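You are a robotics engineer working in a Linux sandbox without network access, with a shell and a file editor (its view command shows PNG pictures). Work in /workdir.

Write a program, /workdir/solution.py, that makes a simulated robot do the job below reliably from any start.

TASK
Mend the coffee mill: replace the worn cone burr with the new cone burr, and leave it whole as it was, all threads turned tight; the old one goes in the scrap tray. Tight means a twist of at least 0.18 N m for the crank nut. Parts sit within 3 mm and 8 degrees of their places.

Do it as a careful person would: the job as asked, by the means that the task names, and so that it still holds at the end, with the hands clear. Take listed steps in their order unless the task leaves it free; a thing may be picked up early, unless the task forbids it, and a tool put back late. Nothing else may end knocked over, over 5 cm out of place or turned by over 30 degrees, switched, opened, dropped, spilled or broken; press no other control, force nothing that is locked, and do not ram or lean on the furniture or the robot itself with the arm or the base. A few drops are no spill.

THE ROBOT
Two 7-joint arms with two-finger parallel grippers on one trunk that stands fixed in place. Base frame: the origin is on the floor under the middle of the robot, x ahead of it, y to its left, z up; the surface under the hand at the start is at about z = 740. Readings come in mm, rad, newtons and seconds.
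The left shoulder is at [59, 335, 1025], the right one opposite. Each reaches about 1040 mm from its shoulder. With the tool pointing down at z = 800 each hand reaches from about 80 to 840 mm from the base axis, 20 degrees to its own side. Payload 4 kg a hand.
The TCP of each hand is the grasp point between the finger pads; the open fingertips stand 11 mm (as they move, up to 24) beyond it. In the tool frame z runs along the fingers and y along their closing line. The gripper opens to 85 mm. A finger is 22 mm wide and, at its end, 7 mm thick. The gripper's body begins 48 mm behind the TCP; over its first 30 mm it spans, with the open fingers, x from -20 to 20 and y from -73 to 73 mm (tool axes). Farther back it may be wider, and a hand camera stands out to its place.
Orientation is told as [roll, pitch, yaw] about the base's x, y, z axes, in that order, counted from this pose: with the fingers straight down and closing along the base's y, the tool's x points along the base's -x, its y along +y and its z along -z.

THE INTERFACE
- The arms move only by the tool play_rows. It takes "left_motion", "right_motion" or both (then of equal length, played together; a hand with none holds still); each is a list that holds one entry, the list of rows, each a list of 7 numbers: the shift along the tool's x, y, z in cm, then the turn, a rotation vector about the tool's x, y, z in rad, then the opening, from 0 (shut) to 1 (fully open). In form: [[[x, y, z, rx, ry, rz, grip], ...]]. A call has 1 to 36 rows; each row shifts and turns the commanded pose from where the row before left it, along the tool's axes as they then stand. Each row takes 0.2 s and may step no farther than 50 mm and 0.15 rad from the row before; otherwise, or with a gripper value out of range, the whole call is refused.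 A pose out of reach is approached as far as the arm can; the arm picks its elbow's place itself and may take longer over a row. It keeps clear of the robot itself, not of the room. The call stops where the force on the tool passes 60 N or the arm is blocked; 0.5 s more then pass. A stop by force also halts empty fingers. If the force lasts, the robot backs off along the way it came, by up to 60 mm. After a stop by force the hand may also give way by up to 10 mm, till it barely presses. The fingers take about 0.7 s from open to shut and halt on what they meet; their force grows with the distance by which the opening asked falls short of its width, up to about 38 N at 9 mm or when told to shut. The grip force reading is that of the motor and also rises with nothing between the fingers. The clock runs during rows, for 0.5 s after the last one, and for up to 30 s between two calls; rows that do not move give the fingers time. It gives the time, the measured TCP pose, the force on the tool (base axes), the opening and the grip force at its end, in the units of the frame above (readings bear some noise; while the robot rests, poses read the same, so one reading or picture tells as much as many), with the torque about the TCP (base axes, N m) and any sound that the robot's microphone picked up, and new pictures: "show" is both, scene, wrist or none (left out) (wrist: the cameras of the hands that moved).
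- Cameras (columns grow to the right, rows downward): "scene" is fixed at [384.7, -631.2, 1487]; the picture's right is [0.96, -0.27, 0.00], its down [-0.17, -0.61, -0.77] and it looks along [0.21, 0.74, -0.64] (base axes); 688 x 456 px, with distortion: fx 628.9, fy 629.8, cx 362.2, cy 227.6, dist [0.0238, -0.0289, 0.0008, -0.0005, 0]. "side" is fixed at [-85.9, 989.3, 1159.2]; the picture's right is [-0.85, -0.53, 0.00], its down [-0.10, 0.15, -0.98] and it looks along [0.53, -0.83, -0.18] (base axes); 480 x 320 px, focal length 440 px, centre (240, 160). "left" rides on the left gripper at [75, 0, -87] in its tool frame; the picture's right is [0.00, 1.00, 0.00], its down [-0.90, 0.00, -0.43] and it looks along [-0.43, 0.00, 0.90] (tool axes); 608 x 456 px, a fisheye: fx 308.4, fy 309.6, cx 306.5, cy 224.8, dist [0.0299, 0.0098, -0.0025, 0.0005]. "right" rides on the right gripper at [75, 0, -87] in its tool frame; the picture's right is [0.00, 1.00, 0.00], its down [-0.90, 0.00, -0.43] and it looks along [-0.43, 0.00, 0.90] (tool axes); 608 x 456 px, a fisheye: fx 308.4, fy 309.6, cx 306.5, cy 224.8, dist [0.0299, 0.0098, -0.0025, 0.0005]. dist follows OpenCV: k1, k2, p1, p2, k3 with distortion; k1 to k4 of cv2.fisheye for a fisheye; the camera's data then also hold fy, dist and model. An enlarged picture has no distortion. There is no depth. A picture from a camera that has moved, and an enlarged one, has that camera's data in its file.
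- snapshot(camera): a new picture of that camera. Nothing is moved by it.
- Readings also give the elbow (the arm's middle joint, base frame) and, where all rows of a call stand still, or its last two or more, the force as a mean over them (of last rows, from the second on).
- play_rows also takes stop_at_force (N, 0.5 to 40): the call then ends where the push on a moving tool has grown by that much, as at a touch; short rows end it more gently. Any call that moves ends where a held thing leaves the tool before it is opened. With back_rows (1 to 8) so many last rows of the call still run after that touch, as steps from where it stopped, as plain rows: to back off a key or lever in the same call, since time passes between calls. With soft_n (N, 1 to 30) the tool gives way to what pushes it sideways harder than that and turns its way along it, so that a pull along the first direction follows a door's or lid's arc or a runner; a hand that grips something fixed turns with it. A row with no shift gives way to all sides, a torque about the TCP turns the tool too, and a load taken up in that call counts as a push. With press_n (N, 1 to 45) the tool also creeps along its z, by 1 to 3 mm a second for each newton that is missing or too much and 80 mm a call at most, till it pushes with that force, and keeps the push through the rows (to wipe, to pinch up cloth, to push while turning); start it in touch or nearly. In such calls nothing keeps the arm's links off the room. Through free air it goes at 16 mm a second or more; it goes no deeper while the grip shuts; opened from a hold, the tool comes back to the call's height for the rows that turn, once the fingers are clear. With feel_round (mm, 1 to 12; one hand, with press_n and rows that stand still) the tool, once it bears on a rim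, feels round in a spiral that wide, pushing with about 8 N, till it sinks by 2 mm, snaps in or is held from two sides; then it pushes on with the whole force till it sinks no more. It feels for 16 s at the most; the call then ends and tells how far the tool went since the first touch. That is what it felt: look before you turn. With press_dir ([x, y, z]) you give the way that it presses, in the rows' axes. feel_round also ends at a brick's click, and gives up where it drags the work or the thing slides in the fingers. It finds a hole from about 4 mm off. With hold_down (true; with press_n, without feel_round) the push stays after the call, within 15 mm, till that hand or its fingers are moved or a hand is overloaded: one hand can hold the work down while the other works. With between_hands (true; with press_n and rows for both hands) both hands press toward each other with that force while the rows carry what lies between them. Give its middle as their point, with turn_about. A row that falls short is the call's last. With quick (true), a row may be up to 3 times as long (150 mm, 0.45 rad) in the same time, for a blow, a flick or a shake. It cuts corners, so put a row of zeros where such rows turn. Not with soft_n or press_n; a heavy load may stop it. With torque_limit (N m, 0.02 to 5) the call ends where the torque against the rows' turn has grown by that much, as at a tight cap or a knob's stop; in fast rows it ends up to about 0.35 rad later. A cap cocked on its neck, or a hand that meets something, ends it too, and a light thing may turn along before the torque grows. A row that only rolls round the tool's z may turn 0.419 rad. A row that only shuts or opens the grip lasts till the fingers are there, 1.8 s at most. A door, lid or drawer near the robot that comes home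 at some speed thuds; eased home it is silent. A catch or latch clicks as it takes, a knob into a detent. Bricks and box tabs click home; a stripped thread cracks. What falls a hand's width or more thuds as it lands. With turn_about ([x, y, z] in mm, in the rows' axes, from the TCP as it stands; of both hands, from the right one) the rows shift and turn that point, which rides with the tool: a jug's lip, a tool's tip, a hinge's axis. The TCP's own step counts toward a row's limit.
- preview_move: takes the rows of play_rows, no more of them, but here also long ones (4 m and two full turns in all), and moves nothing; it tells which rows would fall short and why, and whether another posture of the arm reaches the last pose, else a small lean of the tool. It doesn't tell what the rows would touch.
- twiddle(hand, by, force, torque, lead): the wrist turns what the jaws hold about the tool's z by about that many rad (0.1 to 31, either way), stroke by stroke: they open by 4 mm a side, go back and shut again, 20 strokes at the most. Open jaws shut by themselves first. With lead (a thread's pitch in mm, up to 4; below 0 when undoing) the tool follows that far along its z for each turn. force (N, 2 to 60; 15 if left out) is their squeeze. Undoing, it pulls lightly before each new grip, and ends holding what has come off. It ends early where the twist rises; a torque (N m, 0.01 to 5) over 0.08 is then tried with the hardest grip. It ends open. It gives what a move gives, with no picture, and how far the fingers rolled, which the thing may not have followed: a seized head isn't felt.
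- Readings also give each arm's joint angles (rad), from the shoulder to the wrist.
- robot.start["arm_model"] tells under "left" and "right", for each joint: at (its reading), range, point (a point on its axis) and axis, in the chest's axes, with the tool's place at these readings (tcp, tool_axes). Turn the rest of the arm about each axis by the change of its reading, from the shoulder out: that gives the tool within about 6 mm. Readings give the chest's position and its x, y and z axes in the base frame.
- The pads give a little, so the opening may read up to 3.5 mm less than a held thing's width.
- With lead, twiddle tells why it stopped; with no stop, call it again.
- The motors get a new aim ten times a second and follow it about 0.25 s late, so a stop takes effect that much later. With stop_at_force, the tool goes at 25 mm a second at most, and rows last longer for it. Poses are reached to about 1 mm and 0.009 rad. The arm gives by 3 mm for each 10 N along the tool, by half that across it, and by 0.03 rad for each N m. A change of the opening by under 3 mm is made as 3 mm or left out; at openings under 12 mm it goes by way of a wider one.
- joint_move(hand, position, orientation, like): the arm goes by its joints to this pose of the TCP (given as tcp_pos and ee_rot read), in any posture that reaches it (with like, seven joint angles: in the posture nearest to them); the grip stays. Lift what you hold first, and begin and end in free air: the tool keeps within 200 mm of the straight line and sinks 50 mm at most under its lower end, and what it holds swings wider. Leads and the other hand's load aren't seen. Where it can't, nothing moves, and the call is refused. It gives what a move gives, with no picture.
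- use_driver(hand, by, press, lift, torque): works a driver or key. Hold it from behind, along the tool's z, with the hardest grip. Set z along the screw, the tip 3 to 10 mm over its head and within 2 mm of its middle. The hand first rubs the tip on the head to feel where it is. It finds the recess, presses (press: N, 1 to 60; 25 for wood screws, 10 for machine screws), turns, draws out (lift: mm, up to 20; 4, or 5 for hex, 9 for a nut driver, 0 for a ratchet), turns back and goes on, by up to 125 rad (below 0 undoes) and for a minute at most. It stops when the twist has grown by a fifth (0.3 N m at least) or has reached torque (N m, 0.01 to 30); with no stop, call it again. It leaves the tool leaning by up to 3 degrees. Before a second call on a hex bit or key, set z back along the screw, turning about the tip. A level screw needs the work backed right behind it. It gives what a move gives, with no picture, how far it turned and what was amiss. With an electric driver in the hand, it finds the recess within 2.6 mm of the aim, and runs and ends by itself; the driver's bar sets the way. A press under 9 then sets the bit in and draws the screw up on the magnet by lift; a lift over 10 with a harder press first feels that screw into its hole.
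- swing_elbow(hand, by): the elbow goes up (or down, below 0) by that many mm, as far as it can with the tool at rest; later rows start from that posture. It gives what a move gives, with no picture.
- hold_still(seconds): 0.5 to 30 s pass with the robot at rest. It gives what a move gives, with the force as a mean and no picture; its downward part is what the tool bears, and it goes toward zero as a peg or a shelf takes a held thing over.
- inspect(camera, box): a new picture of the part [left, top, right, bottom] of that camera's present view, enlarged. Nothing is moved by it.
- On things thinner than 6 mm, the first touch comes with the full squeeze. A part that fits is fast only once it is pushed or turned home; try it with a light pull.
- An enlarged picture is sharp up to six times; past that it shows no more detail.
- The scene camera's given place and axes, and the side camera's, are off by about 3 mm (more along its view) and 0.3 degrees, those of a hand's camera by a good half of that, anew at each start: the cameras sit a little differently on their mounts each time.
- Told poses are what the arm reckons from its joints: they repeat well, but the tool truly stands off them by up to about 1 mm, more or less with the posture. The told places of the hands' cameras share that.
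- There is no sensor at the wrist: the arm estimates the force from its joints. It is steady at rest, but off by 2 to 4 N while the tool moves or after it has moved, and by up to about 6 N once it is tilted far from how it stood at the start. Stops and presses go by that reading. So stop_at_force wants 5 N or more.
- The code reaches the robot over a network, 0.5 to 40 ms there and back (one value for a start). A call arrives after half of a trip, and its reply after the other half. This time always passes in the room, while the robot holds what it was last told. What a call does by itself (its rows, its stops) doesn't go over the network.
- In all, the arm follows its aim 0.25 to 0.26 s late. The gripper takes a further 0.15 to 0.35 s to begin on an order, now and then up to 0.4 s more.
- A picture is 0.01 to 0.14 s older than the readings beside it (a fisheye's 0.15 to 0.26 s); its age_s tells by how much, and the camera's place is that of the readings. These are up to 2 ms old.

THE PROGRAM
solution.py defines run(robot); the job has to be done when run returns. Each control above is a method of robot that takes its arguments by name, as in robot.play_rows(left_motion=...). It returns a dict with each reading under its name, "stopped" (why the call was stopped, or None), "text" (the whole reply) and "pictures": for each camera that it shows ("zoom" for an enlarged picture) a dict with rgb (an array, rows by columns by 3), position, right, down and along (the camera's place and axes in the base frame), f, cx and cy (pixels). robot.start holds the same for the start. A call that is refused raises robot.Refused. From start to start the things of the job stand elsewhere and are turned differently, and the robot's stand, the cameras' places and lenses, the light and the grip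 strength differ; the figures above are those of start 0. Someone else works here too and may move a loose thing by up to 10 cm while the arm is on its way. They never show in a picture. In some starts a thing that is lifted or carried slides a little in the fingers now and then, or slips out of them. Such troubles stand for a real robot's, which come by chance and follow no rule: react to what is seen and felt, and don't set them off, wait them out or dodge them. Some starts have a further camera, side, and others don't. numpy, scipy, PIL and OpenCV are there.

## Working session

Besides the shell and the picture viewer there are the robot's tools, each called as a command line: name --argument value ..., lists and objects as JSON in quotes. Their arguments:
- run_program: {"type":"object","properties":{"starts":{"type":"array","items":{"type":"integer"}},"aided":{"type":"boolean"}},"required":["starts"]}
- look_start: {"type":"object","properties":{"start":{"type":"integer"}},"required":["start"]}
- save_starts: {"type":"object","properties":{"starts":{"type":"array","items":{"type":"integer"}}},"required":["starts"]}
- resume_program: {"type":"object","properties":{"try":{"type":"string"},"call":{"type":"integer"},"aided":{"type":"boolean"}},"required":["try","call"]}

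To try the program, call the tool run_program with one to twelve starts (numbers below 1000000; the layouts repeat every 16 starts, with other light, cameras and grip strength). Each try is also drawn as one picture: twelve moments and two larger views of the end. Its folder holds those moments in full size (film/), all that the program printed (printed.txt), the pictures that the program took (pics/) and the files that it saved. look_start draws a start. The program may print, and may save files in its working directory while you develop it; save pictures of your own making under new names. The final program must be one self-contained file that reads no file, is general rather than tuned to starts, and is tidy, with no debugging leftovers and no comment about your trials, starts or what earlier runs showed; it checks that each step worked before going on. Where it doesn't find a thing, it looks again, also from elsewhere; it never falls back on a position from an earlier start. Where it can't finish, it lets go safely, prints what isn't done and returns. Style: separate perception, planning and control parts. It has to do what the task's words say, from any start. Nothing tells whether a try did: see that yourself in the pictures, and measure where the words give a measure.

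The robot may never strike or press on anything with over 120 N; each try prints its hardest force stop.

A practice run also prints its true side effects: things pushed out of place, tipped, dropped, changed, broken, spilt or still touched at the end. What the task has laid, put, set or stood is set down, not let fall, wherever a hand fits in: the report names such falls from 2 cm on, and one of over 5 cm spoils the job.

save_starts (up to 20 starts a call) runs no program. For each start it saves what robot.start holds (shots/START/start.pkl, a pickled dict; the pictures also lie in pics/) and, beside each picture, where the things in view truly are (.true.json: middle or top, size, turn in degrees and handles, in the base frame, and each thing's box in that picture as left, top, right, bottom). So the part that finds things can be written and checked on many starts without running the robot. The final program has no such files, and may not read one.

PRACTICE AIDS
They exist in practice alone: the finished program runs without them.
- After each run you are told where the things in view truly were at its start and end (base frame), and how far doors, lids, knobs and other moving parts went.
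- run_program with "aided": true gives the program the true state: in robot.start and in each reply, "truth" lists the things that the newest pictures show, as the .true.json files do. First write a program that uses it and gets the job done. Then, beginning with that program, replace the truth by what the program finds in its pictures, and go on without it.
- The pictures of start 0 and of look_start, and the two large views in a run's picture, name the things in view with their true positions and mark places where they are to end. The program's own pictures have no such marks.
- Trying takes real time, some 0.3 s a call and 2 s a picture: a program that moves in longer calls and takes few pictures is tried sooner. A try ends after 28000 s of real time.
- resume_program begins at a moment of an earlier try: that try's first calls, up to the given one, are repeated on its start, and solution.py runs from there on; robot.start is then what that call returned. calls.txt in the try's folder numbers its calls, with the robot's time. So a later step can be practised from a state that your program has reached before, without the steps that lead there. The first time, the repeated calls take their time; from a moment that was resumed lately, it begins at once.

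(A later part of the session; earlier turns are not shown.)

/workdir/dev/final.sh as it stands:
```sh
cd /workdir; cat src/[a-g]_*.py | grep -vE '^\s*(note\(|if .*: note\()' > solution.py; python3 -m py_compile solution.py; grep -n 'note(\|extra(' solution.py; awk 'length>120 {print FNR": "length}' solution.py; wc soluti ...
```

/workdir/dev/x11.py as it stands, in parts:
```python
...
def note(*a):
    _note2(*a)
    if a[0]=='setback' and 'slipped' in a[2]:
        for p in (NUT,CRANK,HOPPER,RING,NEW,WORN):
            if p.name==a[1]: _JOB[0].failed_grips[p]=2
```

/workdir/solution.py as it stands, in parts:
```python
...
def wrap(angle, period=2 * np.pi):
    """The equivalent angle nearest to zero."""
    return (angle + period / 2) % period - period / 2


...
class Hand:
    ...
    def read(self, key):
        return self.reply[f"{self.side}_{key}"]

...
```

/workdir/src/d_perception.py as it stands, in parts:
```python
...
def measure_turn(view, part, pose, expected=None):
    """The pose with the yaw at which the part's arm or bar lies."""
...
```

```bash
cd /workdir && sed -n 960,1360p solution.py
```

```text
    def eye(self):
        return self.eyes[self.hand]

    def use_hand(self, hand):
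        """Makes this the working hand and takes the other one out of its way."""
        if hand is self.hand:
            return
        idle = next(other for other in self.hands if other is not hand)
        if idle is self.hand:
            self.go_high(0.0, 0.0)
        idle.move(np.array([420.0, 520.0 * np.sign(idle.shoulder[1]), 1120.0]))
        self.hand = hand
        hand.unfold()
        if hand not in self.eyes:
            self.eyes[hand] = Eye(hand)
            for sideways in (0.0, -120.0, 120.0):
                self.go_high(sideways, LEAN)
                if self.eye.calibrate():
                    break

    def nearest_hand(self, point):
        return min(self.hands, key=lambda hand: level_distance(hand.shoulder, point))

    def rise(self):
        """Takes the hand up, clear of everything on the bench."""
        hand = self.hand
        if hand.aim[2] < self.level + TRAVEL_HEIGHT - 10:
            place = at_height(hand.aim, self.level + TRAVEL_HEIGHT)
            for _ in range(10):
                if np.linalg.norm(place - WRIST * hand.axes[:, 2] - hand.shoulder) > ARM_SPAN[1] - 5:
                    place -= direction(hand.outward(place)) * 5
            hand.move(place)

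    def go_high(self, sideways, lean):
        """Takes the hand to a place high over the bench."""
        self.rise()
        self.hand.unfold()
        place = np.array([480.0, sideways, self.level + 320])
        self.hand.move(place, Attitude(0.0, lean), None if self.hand.load else FULL_OPENING)

    def approach(self, tcp, attitude, opening):
        """Brings the empty hand to a pose from above."""
        hand = self.hand
        if level_distance(hand.aim, tcp) > 30 or np.abs(np.subtract(attitude, hand.attitude)).max() > 0.3:
            self.rise()
            hand.move(at_height(tcp, max(tcp[2], self.level + TRAVEL_HEIGHT)), attitude, opening)
        hand.move(tcp, attitude, opening)

    def hover(self, point, height, heading, lean=LEAN, opening=FULL_OPENING):
        """Brings the fingertips of the empty hand to this height over point."""
        attitude = Attitude(heading, lean)
        tip = attitude.axes @ lowest_corner(20.0, attitude.axes)
        self.approach(at_height(point, self.level + height) - tip, attitude, opening)

    def vantages(self, first=0):
        """Pictures of the bench from one place after another."""
        for sideways, lean in self.VANTAGES[first:]:
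            self.go_high(sideways, lean)
            yield self.eye.overview()

    def seat_of(self, part):
        """The pose of a part when it is fitted."""
        return Pose(self.mill.foot + UP * part.seat, self.mill.yaw + self.turns.get(part, 0.0))

    def known_parts(self):
        """The convex pieces of all parts whose places are known."""
        places = {part: self.seat_of(part) for part in self.fitted} | self.loose
        return [piece for part, pose in places.items() for piece in part.pieces(pose)]

    def mill_pieces(self):
        return [self.mill.place(piece) for piece in MILL_SOLID]

    def is_over_tray(self, point):
        inside = (point - self.tray.foot) @ self.tray.axes
        return abs(inside[0]) < 40 and abs(inside[1]) < 32

    def map_bench(self, wanted=()):
        """Maps all that stands on the bench but the wanted pieces."""
        obstacles = self.known_parts() + self.mill_pieces() + [self.tray.place(piece) for piece in TRAY_SOLID]
        self.bench = BenchMap(next(self.vantages()), self.level, obstacles, list(wanted))

    def mill_outline(self):
        return MILL_WITH_HOPPER if HOPPER in self.fitted else MILL_BARE

    def see_mill(self, foot):
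        """Measures the mill from straight above foot; gives the picture, or None if the mill is not there."""
        if self.mill is None or level_distance(foot, self.hand.shoulder) > 850:
            self.use_hand(self.nearest_hand(foot))
        self.hover(foot, 205, self.hand.outward(foot))
        view = self.eye.close_up(at_height(foot, self.level + 100), 105)
        pose = measure_mill(view, self.mill_outline(), foot, 35)
        if pose is None:
            return None
        if self.mill is None:
            self.level = pose.foot[2]
        else:
            pose.yaw = self.mill.yaw + wrap(pose.yaw - self.mill.yaw, np.pi / 2)
        self.mill = Pose(at_height(pose.foot, self.level), pose.yaw)
        return view

    def spot_mill(self):
        """Likely places of the mill, the likeliest first."""
        for view in self.vantages(1):
            for pose in search_level(view, self.mill_outline(), np.array([600.0, 0.0, self.level]), 240, 2.0,
                                     np.radians(np.arange(0, 90, 3)), count=3):
                if pose.quality > 0.4 and level_distance(self.nearest_hand(pose.foot).shoulder, pose.foot) < 800:
                    yield pose.foot

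    def find_mill(self):
        """Measures the mill where it was or else wherever it is now; gives the picture from above."""
        for foot in itertools.chain([self.mill.foot] if self.mill else [], self.spot_mill()):
            view = self.see_mill(foot)
            if view and level_distance(foot, self.mill.foot) > 8:
                view = self.see_mill(self.mill.foot)
            if view:
                return view
        raise Setback("the mill was not found")

    def see_shaft(self):
        """Measures the mill's place finely by the tip of its shaft."""
        foot = measure_shaft(self.eye.close_up(self.mill.foot + UP * SHAFT_TOP, 22), self.mill.foot)
        if foot is None:
            raise Setback("the shaft is not where it was")
        self.mill.foot = foot

    def find_tray(self):
        for view in self.vantages():
            pose = find_tray(view, np.array([500.0, 0.0, self.level]), 280)
            if pose:
                self.tray = pose
                return
        raise Setback("the scrap tray was not found")

    def find_spare(self):
        """Looks over the whole bench for the new burr."""
        for view in self.vantages():
            for guess in search_level(view, NEW.outline, np.array([500.0, -80.0, self.level]), 400, 1.0, count=5):
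                pose = self.eye.locate(NEW, guess, 8, check_colour=True)
                if pose:
                    self.spare = self.loose[NEW] = pose
                    return
        raise Setback(f"the {NEW.name} was not found")

    def is_on_shaft(self, part):
        """Whether a part that got lost has fallen back into its place."""
        if any(other.seat >= part.seat for other in self.fitted):
            return False
        self.find_mill()
        return self.eye.locate(part, self.seat_of(part), 2, any_turn=True, check_colour=part is NUT) is not None

    def grasps_at(self, pose):
        """The hands and attitudes with which something in this pose was tried before."""
        return [(hand, attitude) for tried, hand, attitude in self.grasps
                if level_distance(tried.spot, pose.spot) < 10 and abs(tried.rest_tilt - pose.rest_tilt) < 0.3]

    def sight_on_mill(self, part, propped):
        """The likeliest poses of a part on the mill's plate and on the rim of the topmost part."""
        self.find_mill()
        spots, top = list(self.mill.place(box((-36, 36), (-36, 36), [PLATE_TOP]))), self.fitted[-1:]
        if top == [RING] and part in (HOPPER, NUT) or top == [HOPPER] and part is CRANK:
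            spots.append(self.mill.foot + UP * (top[0].seat + max(top[0].outline.circles)[1]))
        for spot in spots:
            hiding = spot[2] + 0.7 * part.points[:, 2].max()
            others = [piece for piece in self.known_parts() + self.mill_pieces() if piece[:, 2].max() > hiding]
            pose = self.eye.recognise(part, spot, 40, others, propped=propped)
            pose.quality -= (0.04 if propped else 0.1) + 0.03 * len(self.grasps_at(pose))
            yield pose

    def sight_on_bench(self, part, propped):
        """The likeliest poses of a part wherever the bench has changed, seen from one place after another."""
        others = self.known_parts()
        whole_mill = self.mill_pieces() + [piece for top in (HOPPER, CRANK) for piece in top.pieces(self.seat_of(top))]
        for before, view in zip(self.first_views, self.vantages()):
            changes = Changes(before, view, self.level, NEW.pieces(self.spare), others + whole_mill)
            spots = [spot + UP * TRAY_FLOOR * self.is_over_tray(spot) for spot in changes.spots(part.radius)]
            poses = [self.eye.recognise(part, spot, part.radius + 12, others, propped=propped) for spot in spots]
            yield [pose for pose in poses if changes.cover(part.pieces(pose)) > part.contrast]

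    def look_closer(self, part, spot):
        """Recognises a part on the bench from straight above spot."""
        self.use_hand(self.nearest_hand(spot) if abs(spot[1]) > 200 else self.hand)
        tcp, attitude = look_down(self.hand.shoulder, self.eye.lens.origin, at_height(spot, self.level + 335))
        self.approach(tcp, attitude, FULL_OPENING)
        return self.eye.recognise(part, spot, 16, self.known_parts(), propped=True,
                                  likely_axis=self.laid_axes.get(part, 0 * UP))

    def find_stray(self, part, propped):
        """Looks for a part that may lie anyhow on the mill or the bench; gives its resting pose, or None."""
        self.use_hand(self.first_hand)
        on_mill, on_bench = list(self.sight_on_mill(part, propped)), []
        for poses in self.sight_on_bench(part, propped):
            on_bench = sorted(on_bench + poses, key=quality_of, reverse=True)
            if any(pose.quality > 0.58 for pose in on_mill + on_bench):
                break
        closer = [self.look_closer(part, pose.spot) for pose in on_bench[:1] if pose.quality > 0.4]
        best = max(on_mill + closer, key=quality_of)
        return best if best.quality > self.RECOGNISED else None

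    def survey(self):
        """Finds the mill, how its parts are turned, the tray and the new burr."""
        self.use_hand(self.hands[0])
        view = self.find_mill()
        for part in (CRANK, HOPPER):
            self.turns[part] = measure_turn(view, part, self.seat_of(part)).yaw - self.mill.yaw
        self.first_hand, self.first_views = self.hand, list(self.vantages())
        self.find_tray()
        self.find_spare()


class Fitter(Scout):
    """Takes, carries, sets down and fits the parts."""

    CRANK_SAG = 0.157  # how far the crank hangs on the shaft without its nut
    CRANK_SLACK = 0.8  # toward its knob: a hub that rubs the shaft on the knob's side wedges itself
    SNUG, TIGHT = 0.1, 0.3  # twists on the nut, in N m

    def __init__(self, robot):
        super().__init__(robot)
        self.hold = None
        self.presumed = None  # a part that is taken to have fallen onto the shaft
        self.attempts = collections.Counter()
        self.failed_grips = collections.Counter()  # on each part, since the last one that held
        self.chance = np.random.default_rng(0)

    def held_pose(self):
        hand, hold = self.hand, self.hold
        heading = Attitude.of(hand.axes, hand.attitude.heading).heading
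        return Pose(hand.tcp + hand.axes @ hold.offset, heading + hold.twist)

    def close_on(self, hold, pose, slack=2.0):
        """Lowers the open hand round the part and shuts it."""
        hand, name = self.hand, hold.part.name
        tcp, attitude = hold.tool(pose)
        self.failed_grips[hold.part] += 1
        hand.move(at_height(tcp, hand.aim[2]), attitude, hold.width + 16)
        if not any(hand.feel(tcp, 8.0) for _ in range(3)) and hand.tcp[2] - tcp[2] > slack:
            raise Setback(f"something is in the way of the {name}")
        miss = (hand.axes.T @ (tcp - hand.tcp)) * (1, 0, 1)
        hand.grip(0.0)
        width = hand.read("opening") + 0.6
        if abs(width - hold.width) > slack:
            hand.grip(hold.width + 16)
            raise Setback(f"the {name} is not between the fingers")
        hand.load, self.hold = width, replace(hold, offset=hold.offset + miss)
        self.laid_axes.pop(hold.part, None)
        del self.failed_grips[hold.part]

    def carry(self, foot, yaw=None):
        """Takes the held part, upright, to foot."""
        yaw = self.hand.attitude.heading + self.hold.twist if yaw is None else yaw
        self.hand.move(*self.hold.tool(Pose(foot, yaw)))

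    def lift_to(self, height, force=12.0):
        """Draws the held part straight up, stopping if it sticks."""
        hand = self.hand
        target = hand.aim + UP * max(self.level + height - self.held_pose().foot[2], 0.0)
        if not any(hand.feel(target, force) for _ in range(3)):
            raise Setback(f"the {self.hold.part.name} did not come off")

    def check_hold(self):
        """Measures how the part sits in the hand now."""
        hand, hold = self.hand, self.hold
        part, expected = hold.part, self.held_pose()
        fixed_axis = {NUT: 0, CRANK: 1}.get(part)
        pose = self.eye.locate(part, expected, 8, any_height=part is not NUT)
        if pose is None:
            raise Setback(f"the {part.name} has shifted in the fingers")
        offset = hand.axes.T @ (pose.foot - hand.tcp)
        if fixed_axis is not None:
            ray = offset + hand.axes.T @ UP * part.face - self.eye.lens.origin
            offset += ray * (hold.offset - offset)[fixed_axis] / ray[fixed_axis]
        hold.offset = offset
        hold.twist += wrap(pose.yaw - expected.yaw)

    def lower_to(self, pose, beyond=7.0):
        """Lowers the held part until it bears on something; tells how far over pose it ended."""
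        hand, gap = self.hand, np.inf
        tcp, _ = self.hold.tool(pose)
        for _ in range(8):
            hand.feel(tcp - UP * beyond, 7.0, 3.5)
            before, gap = gap, hand.tcp[2] - tcp[2]
            if gap < 2.5 or before - gap < 1.5:
                break
        return gap

    def release(self):
        width, self.hold = self.hold.width, None
        self.hand.grip(width + 16)

    def set_down(self, pose):
        """Sets the held part on the bench or in the tray; it counts as loose once it is seen to stand there."""
        hand, part = self.hand, self.hold.part
        tcp, attitude = self.hold.tool(pose)
        hand.move(at_height(tcp, hand.aim[2]), attitude)
        hand.move(tcp + UP * 45)
        if self.lower_to(pose, 15) > 12:
            raise Setback(f"something is in the way under the {part.name}")
        self.release()
        hand.move(hand.aim + UP * 45)
        if part is CRANK:
            hand.move(hand.aim - direction(attitude.heading) * 30)
        if pose.rest_tilt == 0 and (seen := self.eye.locate(part, pose, 8, any_turn=part is HOPPER)):
            self.loose[part] = seen
        else:
            self.laid_axes[part] = pose.axes[:, 2]

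    def park(self, start, tilt=0.0, next_holds=()):
        """Sets the held part on a free place near start."""
        self.set_down(self.bench.parking(self.hand.shoulder, [self.hold, *next_holds], start, tilt))

    def awkwardness(self, hold, pose):
        return self.bench.awkwardness(self.hand.shoulder, hold, pose)

    def mill_hold(self, hand, part):
        """How this hand holds the part at the mill."""
        seat, heading = self.seat_of(part), hand.outward(self.mill.foot)
        if part is CRANK:
            heading += wrap(seat.yaw + np.pi / 2 - heading, np.pi)
        return Hold.planned(part, seat, heading)

    def hand_for(self, part):
        """The hand whose arm has to stretch less to hold the part at the mill."""
        def span(hand):
            tcp, attitude = self.mill_hold(hand, part).tool(self.seat_of(part))
            return np.linalg.norm(tcp - WRIST * attitude.axes[:, 2] - hand.shoulder) - 3 * (hand is self.first_hand)

        return min(self.hands, key=span)

    def fitting_yaw(self, hold):
        """The yaw with which the held part goes onto the shaft."""
        yaw = self.hand.outward(self.mill.foot) + hold.twist
        if hold.part.period:
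            yaw += wrap(self.seat_of(hold.part).yaw - yaw, hold.part.period)
        return yaw

    def bench_hold(self, part, pose):
        """The best hold on a standing part with which it can be fitted; after setbacks the choice is varied."""
        def cost(hold):
            askew = self.fitting_yaw(hold) - hold.twist - self.hand.outward(self.mill.foot)
            return self.awkwardness(hold, pose) + 60 * askew ** 2 + self.chance.uniform(0, 80 * self.attempts[part])

        outward = self.hand.outward(pose.foot)
        if part is CRANK:
            headings = [outward + wrap(pose.yaw - self.mill_hold(self.hand, part).twist - outward)]
        else:
            headings = outward + np.arange(-1.5, 1.51, 0.1)
        return min((Hold.planned(part, pose, heading) for heading in headings), key=cost)

    def pick_from_bench(self, part):
        """Grips a loose part after measuring its place anew from close by."""
        self.use_hand(self.hand_for(part))
        pose = self.loose.pop(part)
        self.map_bench(part.pieces(pose))
        hold = self.bench_hold(part, pose)
        if self.awkwardness(hold, pose) > 4 * AWKWARD:
            raise Setback(f"the {part.name} cannot be taken where it stands")
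        heading = pose.yaw - hold.twist
        self.hover(pose.foot - direction(heading) * 30 * (part is CRANK), 75, heading, part.lean, hold.width + 30)
        seen = self.eye.locate(part, pose, 12, check_colour=True)
        if seen is None:
            raise Setback(f"the {part.name} is not where it was")
        seen.yaw = pose.yaw + wrap(seen.yaw - pose.yaw)
        self.close_on(Hold.planned(part, seen, seen.yaw - hold.twist), seen)

    def shift(self, part, pose):
        """Sets a stray part on a free place: nearer to upright if a hand can do that from here, else handier."""
        tilt, crank_twist = pose.rest_tilt, self.mill_hold(self.hand_for(CRANK), CRANK).twist

        def helps(hold):
            if tilt:
                return can_right(hold, tilt)
            return hold.lean == part.lean and (part is not CRANK or np.cos(hold.twist - crank_twist) > 0)

        def cost(hand, hold, meant):
            failures = sum(other is hand and np.allclose(tried, hold.tool(meant)[1], atol=0.15)
                           for other, tried in self.grasps_at(meant))
            drawbacks = (hand is not self.hand) + (not helps(hold)) + 2 * failures
            return self.bench.awkwardness(hand.shoulder, hold, meant) + AWKWARD * drawbacks

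        ways = [(hand, *way) for hand in self.hands for way in ways_to_take(part, pose, hand.outward(pose.spot))]
        hand, hold, pose = min(ways, key=lambda way: cost(*way))
        tcp, attitude = hold.tool(pose)
        self.grasps.append((pose, hand, attitude))
        self.use_hand(hand)
        self.approach(at_height(tcp, self.level + TRAVEL_HEIGHT), attitude, hold.width + 16)
        self.close_on(hold, pose, slack=7.0)
        self.lift_to(self.held_pose().foot[2] - self.level + 40)
        self.rise()
        if helps(hold):
            self.park(self.mill.foot, righted(tilt))
        else:
            helpful = [other for _, other, _ in ways if helps(other)]
            self.park(pose.spot, tilt, [max(helpful, key=lambda other: np.cos(other.twist - hold.twist))])

    def nudge(self, part, pose):
        """Pushes a stray part a little toward free bench, so that it comes to rest in another way."""
        def cost(hand, fingers, ends):
            beyond = pose.spot + (ends[1].foot - pose.spot) * 10
            cramped = self.bench.look_up(self.bench.room, beyond) < 16
            return sum(self.bench.awkwardness(hand.shoulder, fingers, end) for end in ends) / 2 + 4 * AWKWARD * cramped
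```

```bash
cd /workdir && sed -n 1360,1750p solution.py
```

```text
        del self.failed_grips[part]
        ways = [(hand, *way) for hand in self.hands for way in ways_to_push(part, pose, hand.outward(pose.spot))]
        hand, fingers, ends = min(ways, key=lambda way: cost(*way))
        (start, attitude), (finish, _) = map(fingers.tool, ends)
        if cost(hand, fingers, ends) < 4 * AWKWARD:
            self.use_hand(hand)
            self.approach(at_height(start, self.level + TRAVEL_HEIGHT), attitude, 0.0)
            if hand.feel(start):
                hand.feel(finish)
            hand.feel(hand.aim + UP * 50)

    def close_on_fitted(self, hold, pose):
        """Grips the topmost part on the shaft; one that was only presumed there counts as lost if that fails."""
        try:
            self.close_on(hold, pose)
        except Setback:
            if hold.part is self.presumed:
                self.fitted.remove(hold.part)
            raise
        finally:
            self.presumed = None

    def pick_from_mill(self, part):
        """Draws the topmost part off the shaft."""
        view = self.find_mill()
        hold = self.mill_hold(self.hand, part)
        self.hover(self.mill.foot, 195, self.seat_of(part).yaw - hold.twist, opening=hold.width + 16)
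        self.see_shaft()
        pose = self.seat_of(part)
        if part is CRANK:
            pose.yaw += wrap(measure_turn(view, part, pose).yaw - pose.yaw)
            pose = Pose(pose.foot + UP * 1.4, pose.yaw, np.cross(UP, direction(pose.yaw)) * self.CRANK_SAG)
        self.close_on_fitted(Hold.planned(part, pose, pose.yaw - hold.twist), pose)
        self.fitted.remove(part)
        if part is CRANK:
            self.carry(self.held_pose().foot)
        self.lift_to(SHAFT_TOP + 10)
        self.check_hold()

    def over_shaft(self, height):
        """The upright tool's TCP over the shaft, as near to height as the arm reaches."""
        foot = self.mill.foot
        return at_height(foot, min(self.level + height, upright_ceiling(self.hand.shoulder, foot)))

    def grip_nut(self):
        """Shuts the upright hand on the nut on the shaft; gives the hold, which is not one to carry it by yet."""
        self.find_mill()
        hand, hold = self.hand, self.mill_hold(self.hand, NUT)
        _, attitude = hold.tool(self.seat_of(NUT))
        hand.move(self.over_shaft(240) - direction(attitude.heading) * 30 + UP * 30, attitude, hold.width + 16)
        hand.move(self.over_shaft(210))
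        view = self.eye.close_up(self.mill.foot + UP * RIM_TOP, 60)
        rim = search_level(view, HOPPER_RIM, self.mill.foot, 8, 0.4)[0]
        rim = fit_outline(view, HOPPER_RIM, rim, "xy", (1.2, 0.8, 0.4))
        if rim.quality < 0.2:
            raise Setback("the mill is not where it was")
        self.mill.foot = rim.foot
        self.close_on_fitted(hold, self.seat_of(NUT))
        hold, self.hold = self.hold, None
        return hold

    def unscrew_nut(self):
        """Undoes the nut turn by turn until it can be lifted off."""
        hold = self.grip_nut()
        hand, seated, attitude = self.hand, self.hand.tcp, self.hand.attitude
        for turns in range(1, 16):
            if "come off" in hand.twiddle(by=-2 * np.pi, force=30, lead=-THREAD_PITCH)[1]:
                break
            place = seated + UP * min(turns * THREAD_PITCH, 8.0)
            hand.move(place, attitude, hold.width + 12)
            hand.grip(0.0)
            if hand.feel(place + UP * 6, 7.0, 1.5):
                break
            hand.move(place)
        else:
            raise Setback("the nut did not come off")
        hand.load, self.hold = hold.width, hold
        self.fitted.remove(NUT)
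        hand.move(at_height(hand.aim, max(self.over_shaft(205)[2], hand.aim[2])), Attitude(hand.attitude.heading, 0.0))
        self.rise()
        self.check_hold()

    def centre_on(self, pose):
        """Comes down to pose, again if need be, until the held part is exactly there."""
        for _ in range(6):
            self.carry(pose.foot + UP * 3, pose.yaw)
            self.carry(pose.foot, pose.yaw)
            if level_distance(self.held_pose().foot, pose.foot) < 0.45:
                return

    def bring_over_shaft(self):
        """Carries the held part beside the shaft's tip, measures both, and centres it just over the tip."""
        hold, part = self.hold, self.hold.part
        yaw = self.fitting_yaw(hold)
        back = direction(yaw - hold.twist) * (28 if part is CRANK else 1.4 * part.radius + 12)
        high = self.level + SHAFT_TOP + (24 if part in (CRANK, NUT) else 12)
        self.carry(at_height(self.held_pose().foot, high))
        self.carry(at_height(self.mill.foot - back, high), yaw)
        self.see_shaft()
        self.check_hold()
        aside = at_height(self.chance.normal(0, 0.25 * min(self.attempts[part], 3), 2), 0.0)
        if part is CRANK:
            aside += direction(yaw) * self.CRANK_SLACK
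        pose = Pose(self.mill.foot + aside + UP * (SHAFT_TOP + 3), self.fitting_yaw(hold))
        self.centre_on(pose)
        return pose

    def work_down(self, seat):
        """Lowers the held part to seat, feeling round where it catches on a rim; tells how far over it ended."""
        gap = self.lower_to(seat)
        for _ in range(2):
            if gap > 2.0:
                self.hand.feel_round()
                gap = self.lower_to(Pose(at_height(self.held_pose().foot, seat.foot[2]), seat.yaw))
        return gap

    def lower_crank(self, seat):
        """As work_down, but by sight: a crank that catches tips in the fingers and does not stop the hand."""
        self.lower_to(seat, 0.5)
        level_hold = replace(self.hold)
        self.check_hold()
        gap, self.hold = self.held_pose().foot[2] - seat.foot[2], level_hold
        return gap

    def slide_on(self, part):
        """Lowers a part from the bench down the shaft to its seat."""
        self.pick_from_bench(part)
        seat = self.bring_over_shaft()
        seat.foot[2] = self.level + part.seat
        gap = self.lower_crank(seat) if part is CRANK else self.work_down(seat)
        if abs(gap) > 2.5:
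            raise Setback(f"the {part.name} did not go down to its seat")
        self.release()
        self.fitted.append(part)
        self.hand.feel(at_height(self.hand.aim, self.level + 215))

    def wind_nut(self, torque, depth):
        """Turns the gripped nut, depth at most over its seat, till it stops at torque twice over; gives the angle."""
        hand, width = self.hand, NUT.grips[0.0].width
        attitude, start, rolled, stops = hand.attitude, hand.tcp, 0.0, 0
        while rolled < 70 and stops < 2:
            angle, reason = hand.twiddle(by=2 * np.pi, force=15, lead=THREAD_PITCH, torque=torque)
            if hand.opening < width + 4:
                raise Setback("the nut fell off the shaft")
            rolled += max(angle, 0.5)
            stops = stops * (angle < 0.5) + 1 if "torque asked for" in reason else 0
            hand.move(start - UP * min(rolled / (2 * np.pi) * THREAD_PITCH, depth), attitude, width + 12)
        hand.move(at_height(hand.aim, self.over_shaft(205)[2]))
        return rolled

    def screw_on_nut(self):
        """Screws the nut from the bench onto the shaft until it is snug."""
        self.pick_from_bench(NUT)
        mouth = self.bring_over_shaft()
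        mouth.foot[2] = self.level + SHAFT_TOP - 3
        if abs(self.work_down(mouth)) > 2.5:
            raise Setback("the nut did not find the shaft")
        self.hold = None
        rolled = self.wind_nut(self.SNUG, 7.0)
        self.fitted.append(NUT)
        if not 30 < rolled < 70:
            raise Setback("the nut did not stop at the foot of its thread")

    def turn_error(self, part):
        """How far a fitted part is turned from how it was."""
        view, seat = self.find_mill(), self.seat_of(part)
        error = wrap(measure_turn(view, part, seat).yaw - seat.yaw, part.period)
        return error

    def turn_crank(self, error):
        """Takes the fitted crank by its knob and turns it back by error."""
        hand, seat = self.hand, self.seat_of(CRANK)
        pose = Pose(seat.foot, seat.yaw + error)
        hold = Hold.planned(CRANK, pose, pose.yaw - self.mill_hold(hand, CRANK).twist)
        self.hover(self.mill.foot, 195, pose.yaw - hold.twist, opening=hold.width + 16)
        self.close_on(hold, pose)
        self.hold = None
        for yaw in np.linspace(pose.yaw, seat.yaw, 2 + int(abs(error) / 0.1))[1:]:
            if not hand.travel(*hold.tool(Pose(seat.foot, yaw)), np.linspace(0.25, 1, 4), stop_at_force=10.0):
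                break
        hand.grip(hold.width + 16)
        hand.feel(at_height(hand.aim, self.level + 215))


class Job(Fitter):
    """The order of the work, and what to do when a step goes wrong."""

    STACK = [NEW, RING, HOPPER, CRANK, NUT]
    MOST_STEPS, MOST_ATTEMPTS = 60, 10

    def __init__(self, robot):
        super().__init__(robot)
        self.misfits = {WORN}  # parts that must not stay on the shaft as they are
        self.missing = set()  # parts that were looked for in vain
        self.nut_tight = self.tray_checked = False
        self.crank_turns = 0

    @property
    def scrapped(self):
        return WORN in self.loose and self.is_over_tray(self.loose[WORN].place(WORN.middle))

    def take_off(self, part):
        """Takes the topmost part off the mill and sets it down."""
        self.use_hand(self.hand_for(part))
        if part is WORN:
            self.find_tray()
        self.map_bench()
        if part is NUT:
            self.unscrew_nut()
        else:
            self.pick_from_mill(part)
        self.missing.clear()
        if part is WORN:
            self.put_in_tray()
        else:
            self.park(self.mill.foot)

    def put_in_tray(self):
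        spot = self.tray.foot + UP * TRAY_FLOOR
        yaws = self.hand.outward(spot) + self.hold.twist + np.arange(-1.5, 1.51, 0.1)
        poses = [Resting(WORN, spot, yaw, 0.0) for yaw in yaws]
        self.set_down(min(poses, key=lambda pose: self.awkwardness(self.hold, pose)))
        self.find_tray()

    def scrap(self, part):
        """Takes the worn burr from the bench to the tray."""
        self.find_tray()
        self.pick_from_bench(part)
        self.rise()
        self.put_in_tray()

    def check_tray(self, part):
        """Looks whether the worn burr is still in the tray; if it is not seen there, it counts as lost."""
        self.tray_checked = True
        self.find_tray()
        spot = at_height(self.loose.pop(part).place(part.middle), self.level + TRAY_FLOOR)
        pose = self.look_closer(part, spot)
        if pose.quality > self.RECOGNISED:
            self.loose[part] = pose

    def put_on(self, part):
        """Fits a loose part and checks that it sits as it did."""
        self.misfits.add(part)
        if part is NUT:
            self.screw_on_nut()
        else:
            self.slide_on(part)
        self.missing.clear()
        if part is HOPPER and abs(self.turn_error(part)) > np.radians(5.0) and self.attempts[part] < 3:
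            raise Setback("the hopper is turned from how it was")
        self.misfits.discard(part)

    def tighten(self, part):
        """Turns the crank, which the nut has dragged along, back to where it pointed; then makes the nut tight."""
        self.use_hand(self.hand_for(CRANK))
        while self.crank_turns < 3 and abs(error := self.turn_error(CRANK)) > np.radians(1.5):
            self.crank_turns += 1
            self.turn_crank(error)
        self.use_hand(self.hand_for(part))
        self.grip_nut()
        if self.wind_nut(self.TIGHT, 0.0) >= 70:
            raise Setback("the nut did not get tight")
        self.nut_tight = True

    def presume_fitted(self, part):
        """Counts a part that fell onto the shaft as one that has to come off again."""
        self.presumed = part
        self.fitted.append(part)
        self.misfits.add(part)

    def retrieve(self, part):
        """Finds a part whose place is not known and, if need be, stands it up or moves it to where it can be taken."""
        pose = self.find_stray(part, propped=False)
        if (pose is None or level_distance(pose.spot, self.mill.foot) < 10) and self.is_on_shaft(part):
            self.presume_fitted(part)
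            return
        pose = pose or self.find_stray(part, propped=True)
        if pose is None:
            self.missing.add(part)
            return
        if part is WORN and self.is_over_tray(pose.spot):
            self.loose[part] = pose
            return
        on_bench = pose.spot[2] < self.level + 10
        standing = on_bench and pose.rest_tilt == 0 and self.eye.locate(part, pose, 8, any_turn=True)
        self.use_hand(self.hand_for(part))
        self.map_bench(part.pieces(pose))
        if on_bench and self.failed_grips[part] >= 2:
            self.nudge(part, pose)
        elif standing and self.awkwardness(self.bench_hold(part, standing), standing) < AWKWARD:
            self.loose[part] = standing
        else:
            self.shift(part, pose)

    def put_aside(self):
        """Gets rid of the held part: on a free place if that works, else on whatever is under it."""
        hand, hold = self.hand, self.hold
        tilt = np.sin(hold.twist) * round(hold.lean - hand.attitude.lean, 1)
        for again in range(3):
            try:
                self.lift_to(SHAFT_TOP + 10)
                if again:
                    self.map_bench()
                return self.park(self.mill.foot, tilt)
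            except Setback:
                if not hand.load:
                    return
        hand.feel(at_height(hand.aim, self.level))

    def recover(self):
        """Leaves the hand empty, open and up, whatever it was doing."""
        hand = self.hand
        if hand.load and self.hold:
            self.put_aside()
        if self.hold and level_distance(self.held_pose().foot, self.mill.foot) < 8:
            self.presume_fitted(self.hold.part)
        hand.grip(max(hand.opening, self.hold.width + 16 if self.hold else 42.0))
        self.hold = None
        if hand.aim[2] < self.level + 200:
            hand.feel(at_height(hand.aim, self.level + 200), 12.0)
        hand.unfold()
        self.rise()

    def next_step(self):
        """The step that is due, and its part; no step when no more can be done."""
        for part in (WORN, *self.STACK):
            if part not in (*self.fitted, *self.loose, *self.missing):
                return self.retrieve, part
        needed = self.STACK[len(self.fitted):][:1]
        if self.missing.intersection(needed) and HOPPER in self.fitted and self.attempts[HOPPER] < 3:
            self.misfits.add(HOPPER)  # it may hide the missing part
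            self.attempts[HOPPER] = 3
        if self.misfits.intersection(self.fitted):
            return self.take_off, self.fitted[-1]
        if WORN in self.loose and not self.scrapped:
            return self.scrap, WORN
        if needed and needed[0] in self.loose:
            return self.put_on, needed[0]
        if NUT in self.fitted and not self.nut_tight:
            return self.tighten, NUT
        if self.scrapped and not self.tray_checked:
            return self.check_tray, WORN
        return None, None

    def mend(self):
        """Takes one step after another; after a setback it frees the hand and goes on from how things stand."""
        self.survey()
        upset = False
        for _ in range(self.MOST_STEPS):
            try:
                if upset:
                    self.recover()
                    self.find_mill()
                    upset = False
                step, part = self.next_step()
                if step is None:
                    return
                step(part)
            except Setback as setback:
                print(f"Setback with the {part.name}: {setback}.")
                upset = True
                self.attempts[part] += 1
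                if self.attempts[part] > self.MOST_ATTEMPTS:
                    raise

    def left_undone(self):
        wrong = [f"the {part.name} is not fitted properly" for part in self.STACK
                 if part not in self.fitted or part in self.misfits]
        if NUT in self.fitted and not self.nut_tight:
            wrong.append(f"the {NUT.name} is not tight")
        if not self.scrapped:
            wrong.append(f"the {WORN.name} is not in the scrap tray")
        return wrong


def run(robot):
    job = Job(robot)
    try:
        job.mend()
    except Exception as trouble:  # whatever it is, the hand still has to let go and withdraw
        print(f"Gave up: {trouble}.")
    try:
        job.recover()
        job.go_high(0.0, 0.0)
    except (Setback, robot.Refused) as trouble:
        print(f"Could not withdraw the hand: {trouble}.")
    undone = job.left_undone()
    print("Not done: " + "; ".join(undone) + "." if undone else "The mill is mended.")
```

```bash
cd /workdir && grep -n 'note(' src/*.py | head -40; python3 - <<'E'
import re,ast
s=open('solution.py').read()
t=ast.parse(s)
names=set()
for n in ast.walk(t):
    if isinstance(n,(ast.FunctionDef,ast.ClassDef)): names.add(n.name)
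    elif isinstance(n,ast.Name) and isinstance(n.ctx,ast.Store): names.add(n.id)
    elif isinstance(n,ast.Attribute) and isinstance(n.ctx,ast.Store): names.add(n.attr)
    elif isinstance(n,ast.alias): names.add((n.asname or n.name).split('.')[0])
    elif isinstance(n,ast.arg): names.add(n.arg)
for n in sorted(names):
    if len(re.findall(r'\b'+re.escape(n)+r'\b',s))<2: print('once:',n)
# unused locals/args
for f in ast.walk(t):
    if isinstance(f,ast.FunctionDef):
        st={n.id for n in ast.walk(f) if isinstance(n,ast.Name) and isinstance(n.ctx,ast.Store)}|{a.arg for a in f.args.args}
        ld={n.id for n in ast.walk(f) if isinstance(n,ast.Name) and isinstance(n.ctx,ast.Load)}
        u=st-ld-{'_','self','cls'}
        if u: print(f.name,u)
E
grep -n -B3 -A3 '^$' solution.py | awk 'BEGIN{c=0} {print}' >/dev/null; awk '/^$/{c++; if(c>2) print FNR": triple blank"; next}{c=0}' solution.py
```

```text
src/d_perception.py:12:    note("turn", part.name, np.degrees(fitted.yaw), found.quality, fitted.quality)
src/d_perception.py:24:    note("measure", part.name, pose.foot, found.quality, pose.quality, redness(view, part, pose))
src/d_perception.py:36:        note("faces", "ring burr", top, underside)
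src/d_perception.py:39:    note("mouth", "crank nut", mouth.quality)
src/d_perception.py:57:    note("shaft", pose.foot, found.quality, pose.quality)
src/d_perception.py:65:    note("mill", pose.foot, np.degrees(pose.yaw), found.quality, pose.quality)
src/d_perception.py:73:        note("tray", pose.foot, pose.quality, red / green)
src/e_planning.py:170:        note("parking", part.name, min(choices, key=lambda choice: choice[0])[1].spot, tilt, min(c[0] for c in choices))
src/f_control.py:59:            note("unfolded", self.read("joint angles"), list(self.attitude))
src/f_control.py:85:                if "as much as was asked" not in (self.reply["stopped"] or ""): note("short", tcp, self.tcp - tcp, extra(self.reply)[:150], self.read("joint angles"))
src/f_control.py:96:            note("blocked", tcp, error, extra(self.reply)[:150], self.read("wrist_force"))
src/f_control.py:126:        note("text", "feel_round", extra(self.reply)[:150])
src/f_control.py:139:        note("twiddle", self.tcp, self.read("opening"), extra(self.reply))
src/f_control.py:156:        note("calibrate", pads.foot, pads.quality)
src/f_control.py:203:        note("recognise", part.name, spot, pose.spot, np.degrees(pose.yaw), np.degrees(pose.rest_tilt), pose.quality, redness(view, part, pose))
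src/g_job.py:202:            note("cover", part.name, [changes.cover(part.pieces(pose)) for pose in poses])
src/g_job.py:267:        note("grip", name, hand.read("opening"), hand.read("gripper_force"), hand.tcp - tcp)
src/g_job.py:299:        note("hold", part.name, turn(-UP * hand.attitude.heading) @ hand.axes @ (offset - hold.offset), np.degrees(pose.yaw - expected.yaw))
src/g_job.py:310:            note("lowered", self.hold.part.name, gap, hand.read("wrist_force"))
src/g_job.py:384:        note("pick", part.name, pose.yaw - hold.twist, self.awkwardness(hold, pose))
src/g_job.py:414:        note("shift", part.name, hand.side, tcp, list(attitude), helps(hold), self.bench.awkwardness(hand.shoulder, hold, pose))
src/g_job.py:437:        note("shift", part.name, "NUDGE", hand.side, start, finish, list(attitude), cost(hand, fingers, ends))
src/g_job.py:488:        note("rim", rim.foot, rim.quality)
src/g_job.py:522:            note("centre", self.hold.part.name, at_height(self.held_pose().foot - pose.foot, 0.0))
src/g_job.py:603:        note("seated", part.name, np.degrees(error))
src/g_job.py:617:            note("F", hand.read("wrist_force"))
src/g_job.py:701:        note("final", "crank", np.degrees(self.turn_error(CRANK)))
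src/g_job.py:796:                note("STEP", part.name, step.__name__)
src/g_job.py:799:                note("setback", part.name, str(setback))
search_level {'score'}
412: triple blank
```

```bash
cd /workdir && python3 - <<'E'
p='src/g_job.py'
s=open(p).read()
old='''        error = wrap(measure_turn(view, part, seat).yaw - seat.yaw, part.period)
        note("seated", part.name, np.degrees(error))
        return error
'''
new='''        return wrap(measure_turn(view, part, seat).yaw - seat.yaw, part.period)
'''
assert old in s
open(p,'w').write(s.replace(old,new))
p='src/c_vision.py'
s=open(p).read()
print(repr(s[-60:]), repr(open('src/d_perception.py').read()[:20]))
open(p,'w').write(s.rstrip('\n')+'\n\n\n' if not open('src/d_perception.py').read().startswith('\n') else s.rstrip('\n')+'\n')
E
sh dev/final.sh; awk '/^$/{c++; if(c>2) print FNR": triple blank"; next}{c=0}' solution.py; sed -n 405,416p solution.py; cp -r src old/src_058; cp solution.py old/final_058.py
```

```text
's(result.fun) < 0.15).sum() / len(points))\n    return pose\n\n' '\n\n# ----------------'
 1746  9715 84827 solution.py
                               loss="cauchy", f_scale=window / 4, x_scale=np.array([1, 1, 1, 0.03, 0.03, 0.03])[chosen])
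        state[chosen] = result.x
    pose = pose_of(state[chosen])
    pose.quality = float((np.abs(result.fun) < 0.15).sum() / len(points))
    return pose


# ----------------------------------------------------------------------------------------------------------------------
# Perception: finding and measuring the things of the job
# ----------------------------------------------------------------------------------------------------------------------

def measure_turn(view, part, pose, expected=None):
```

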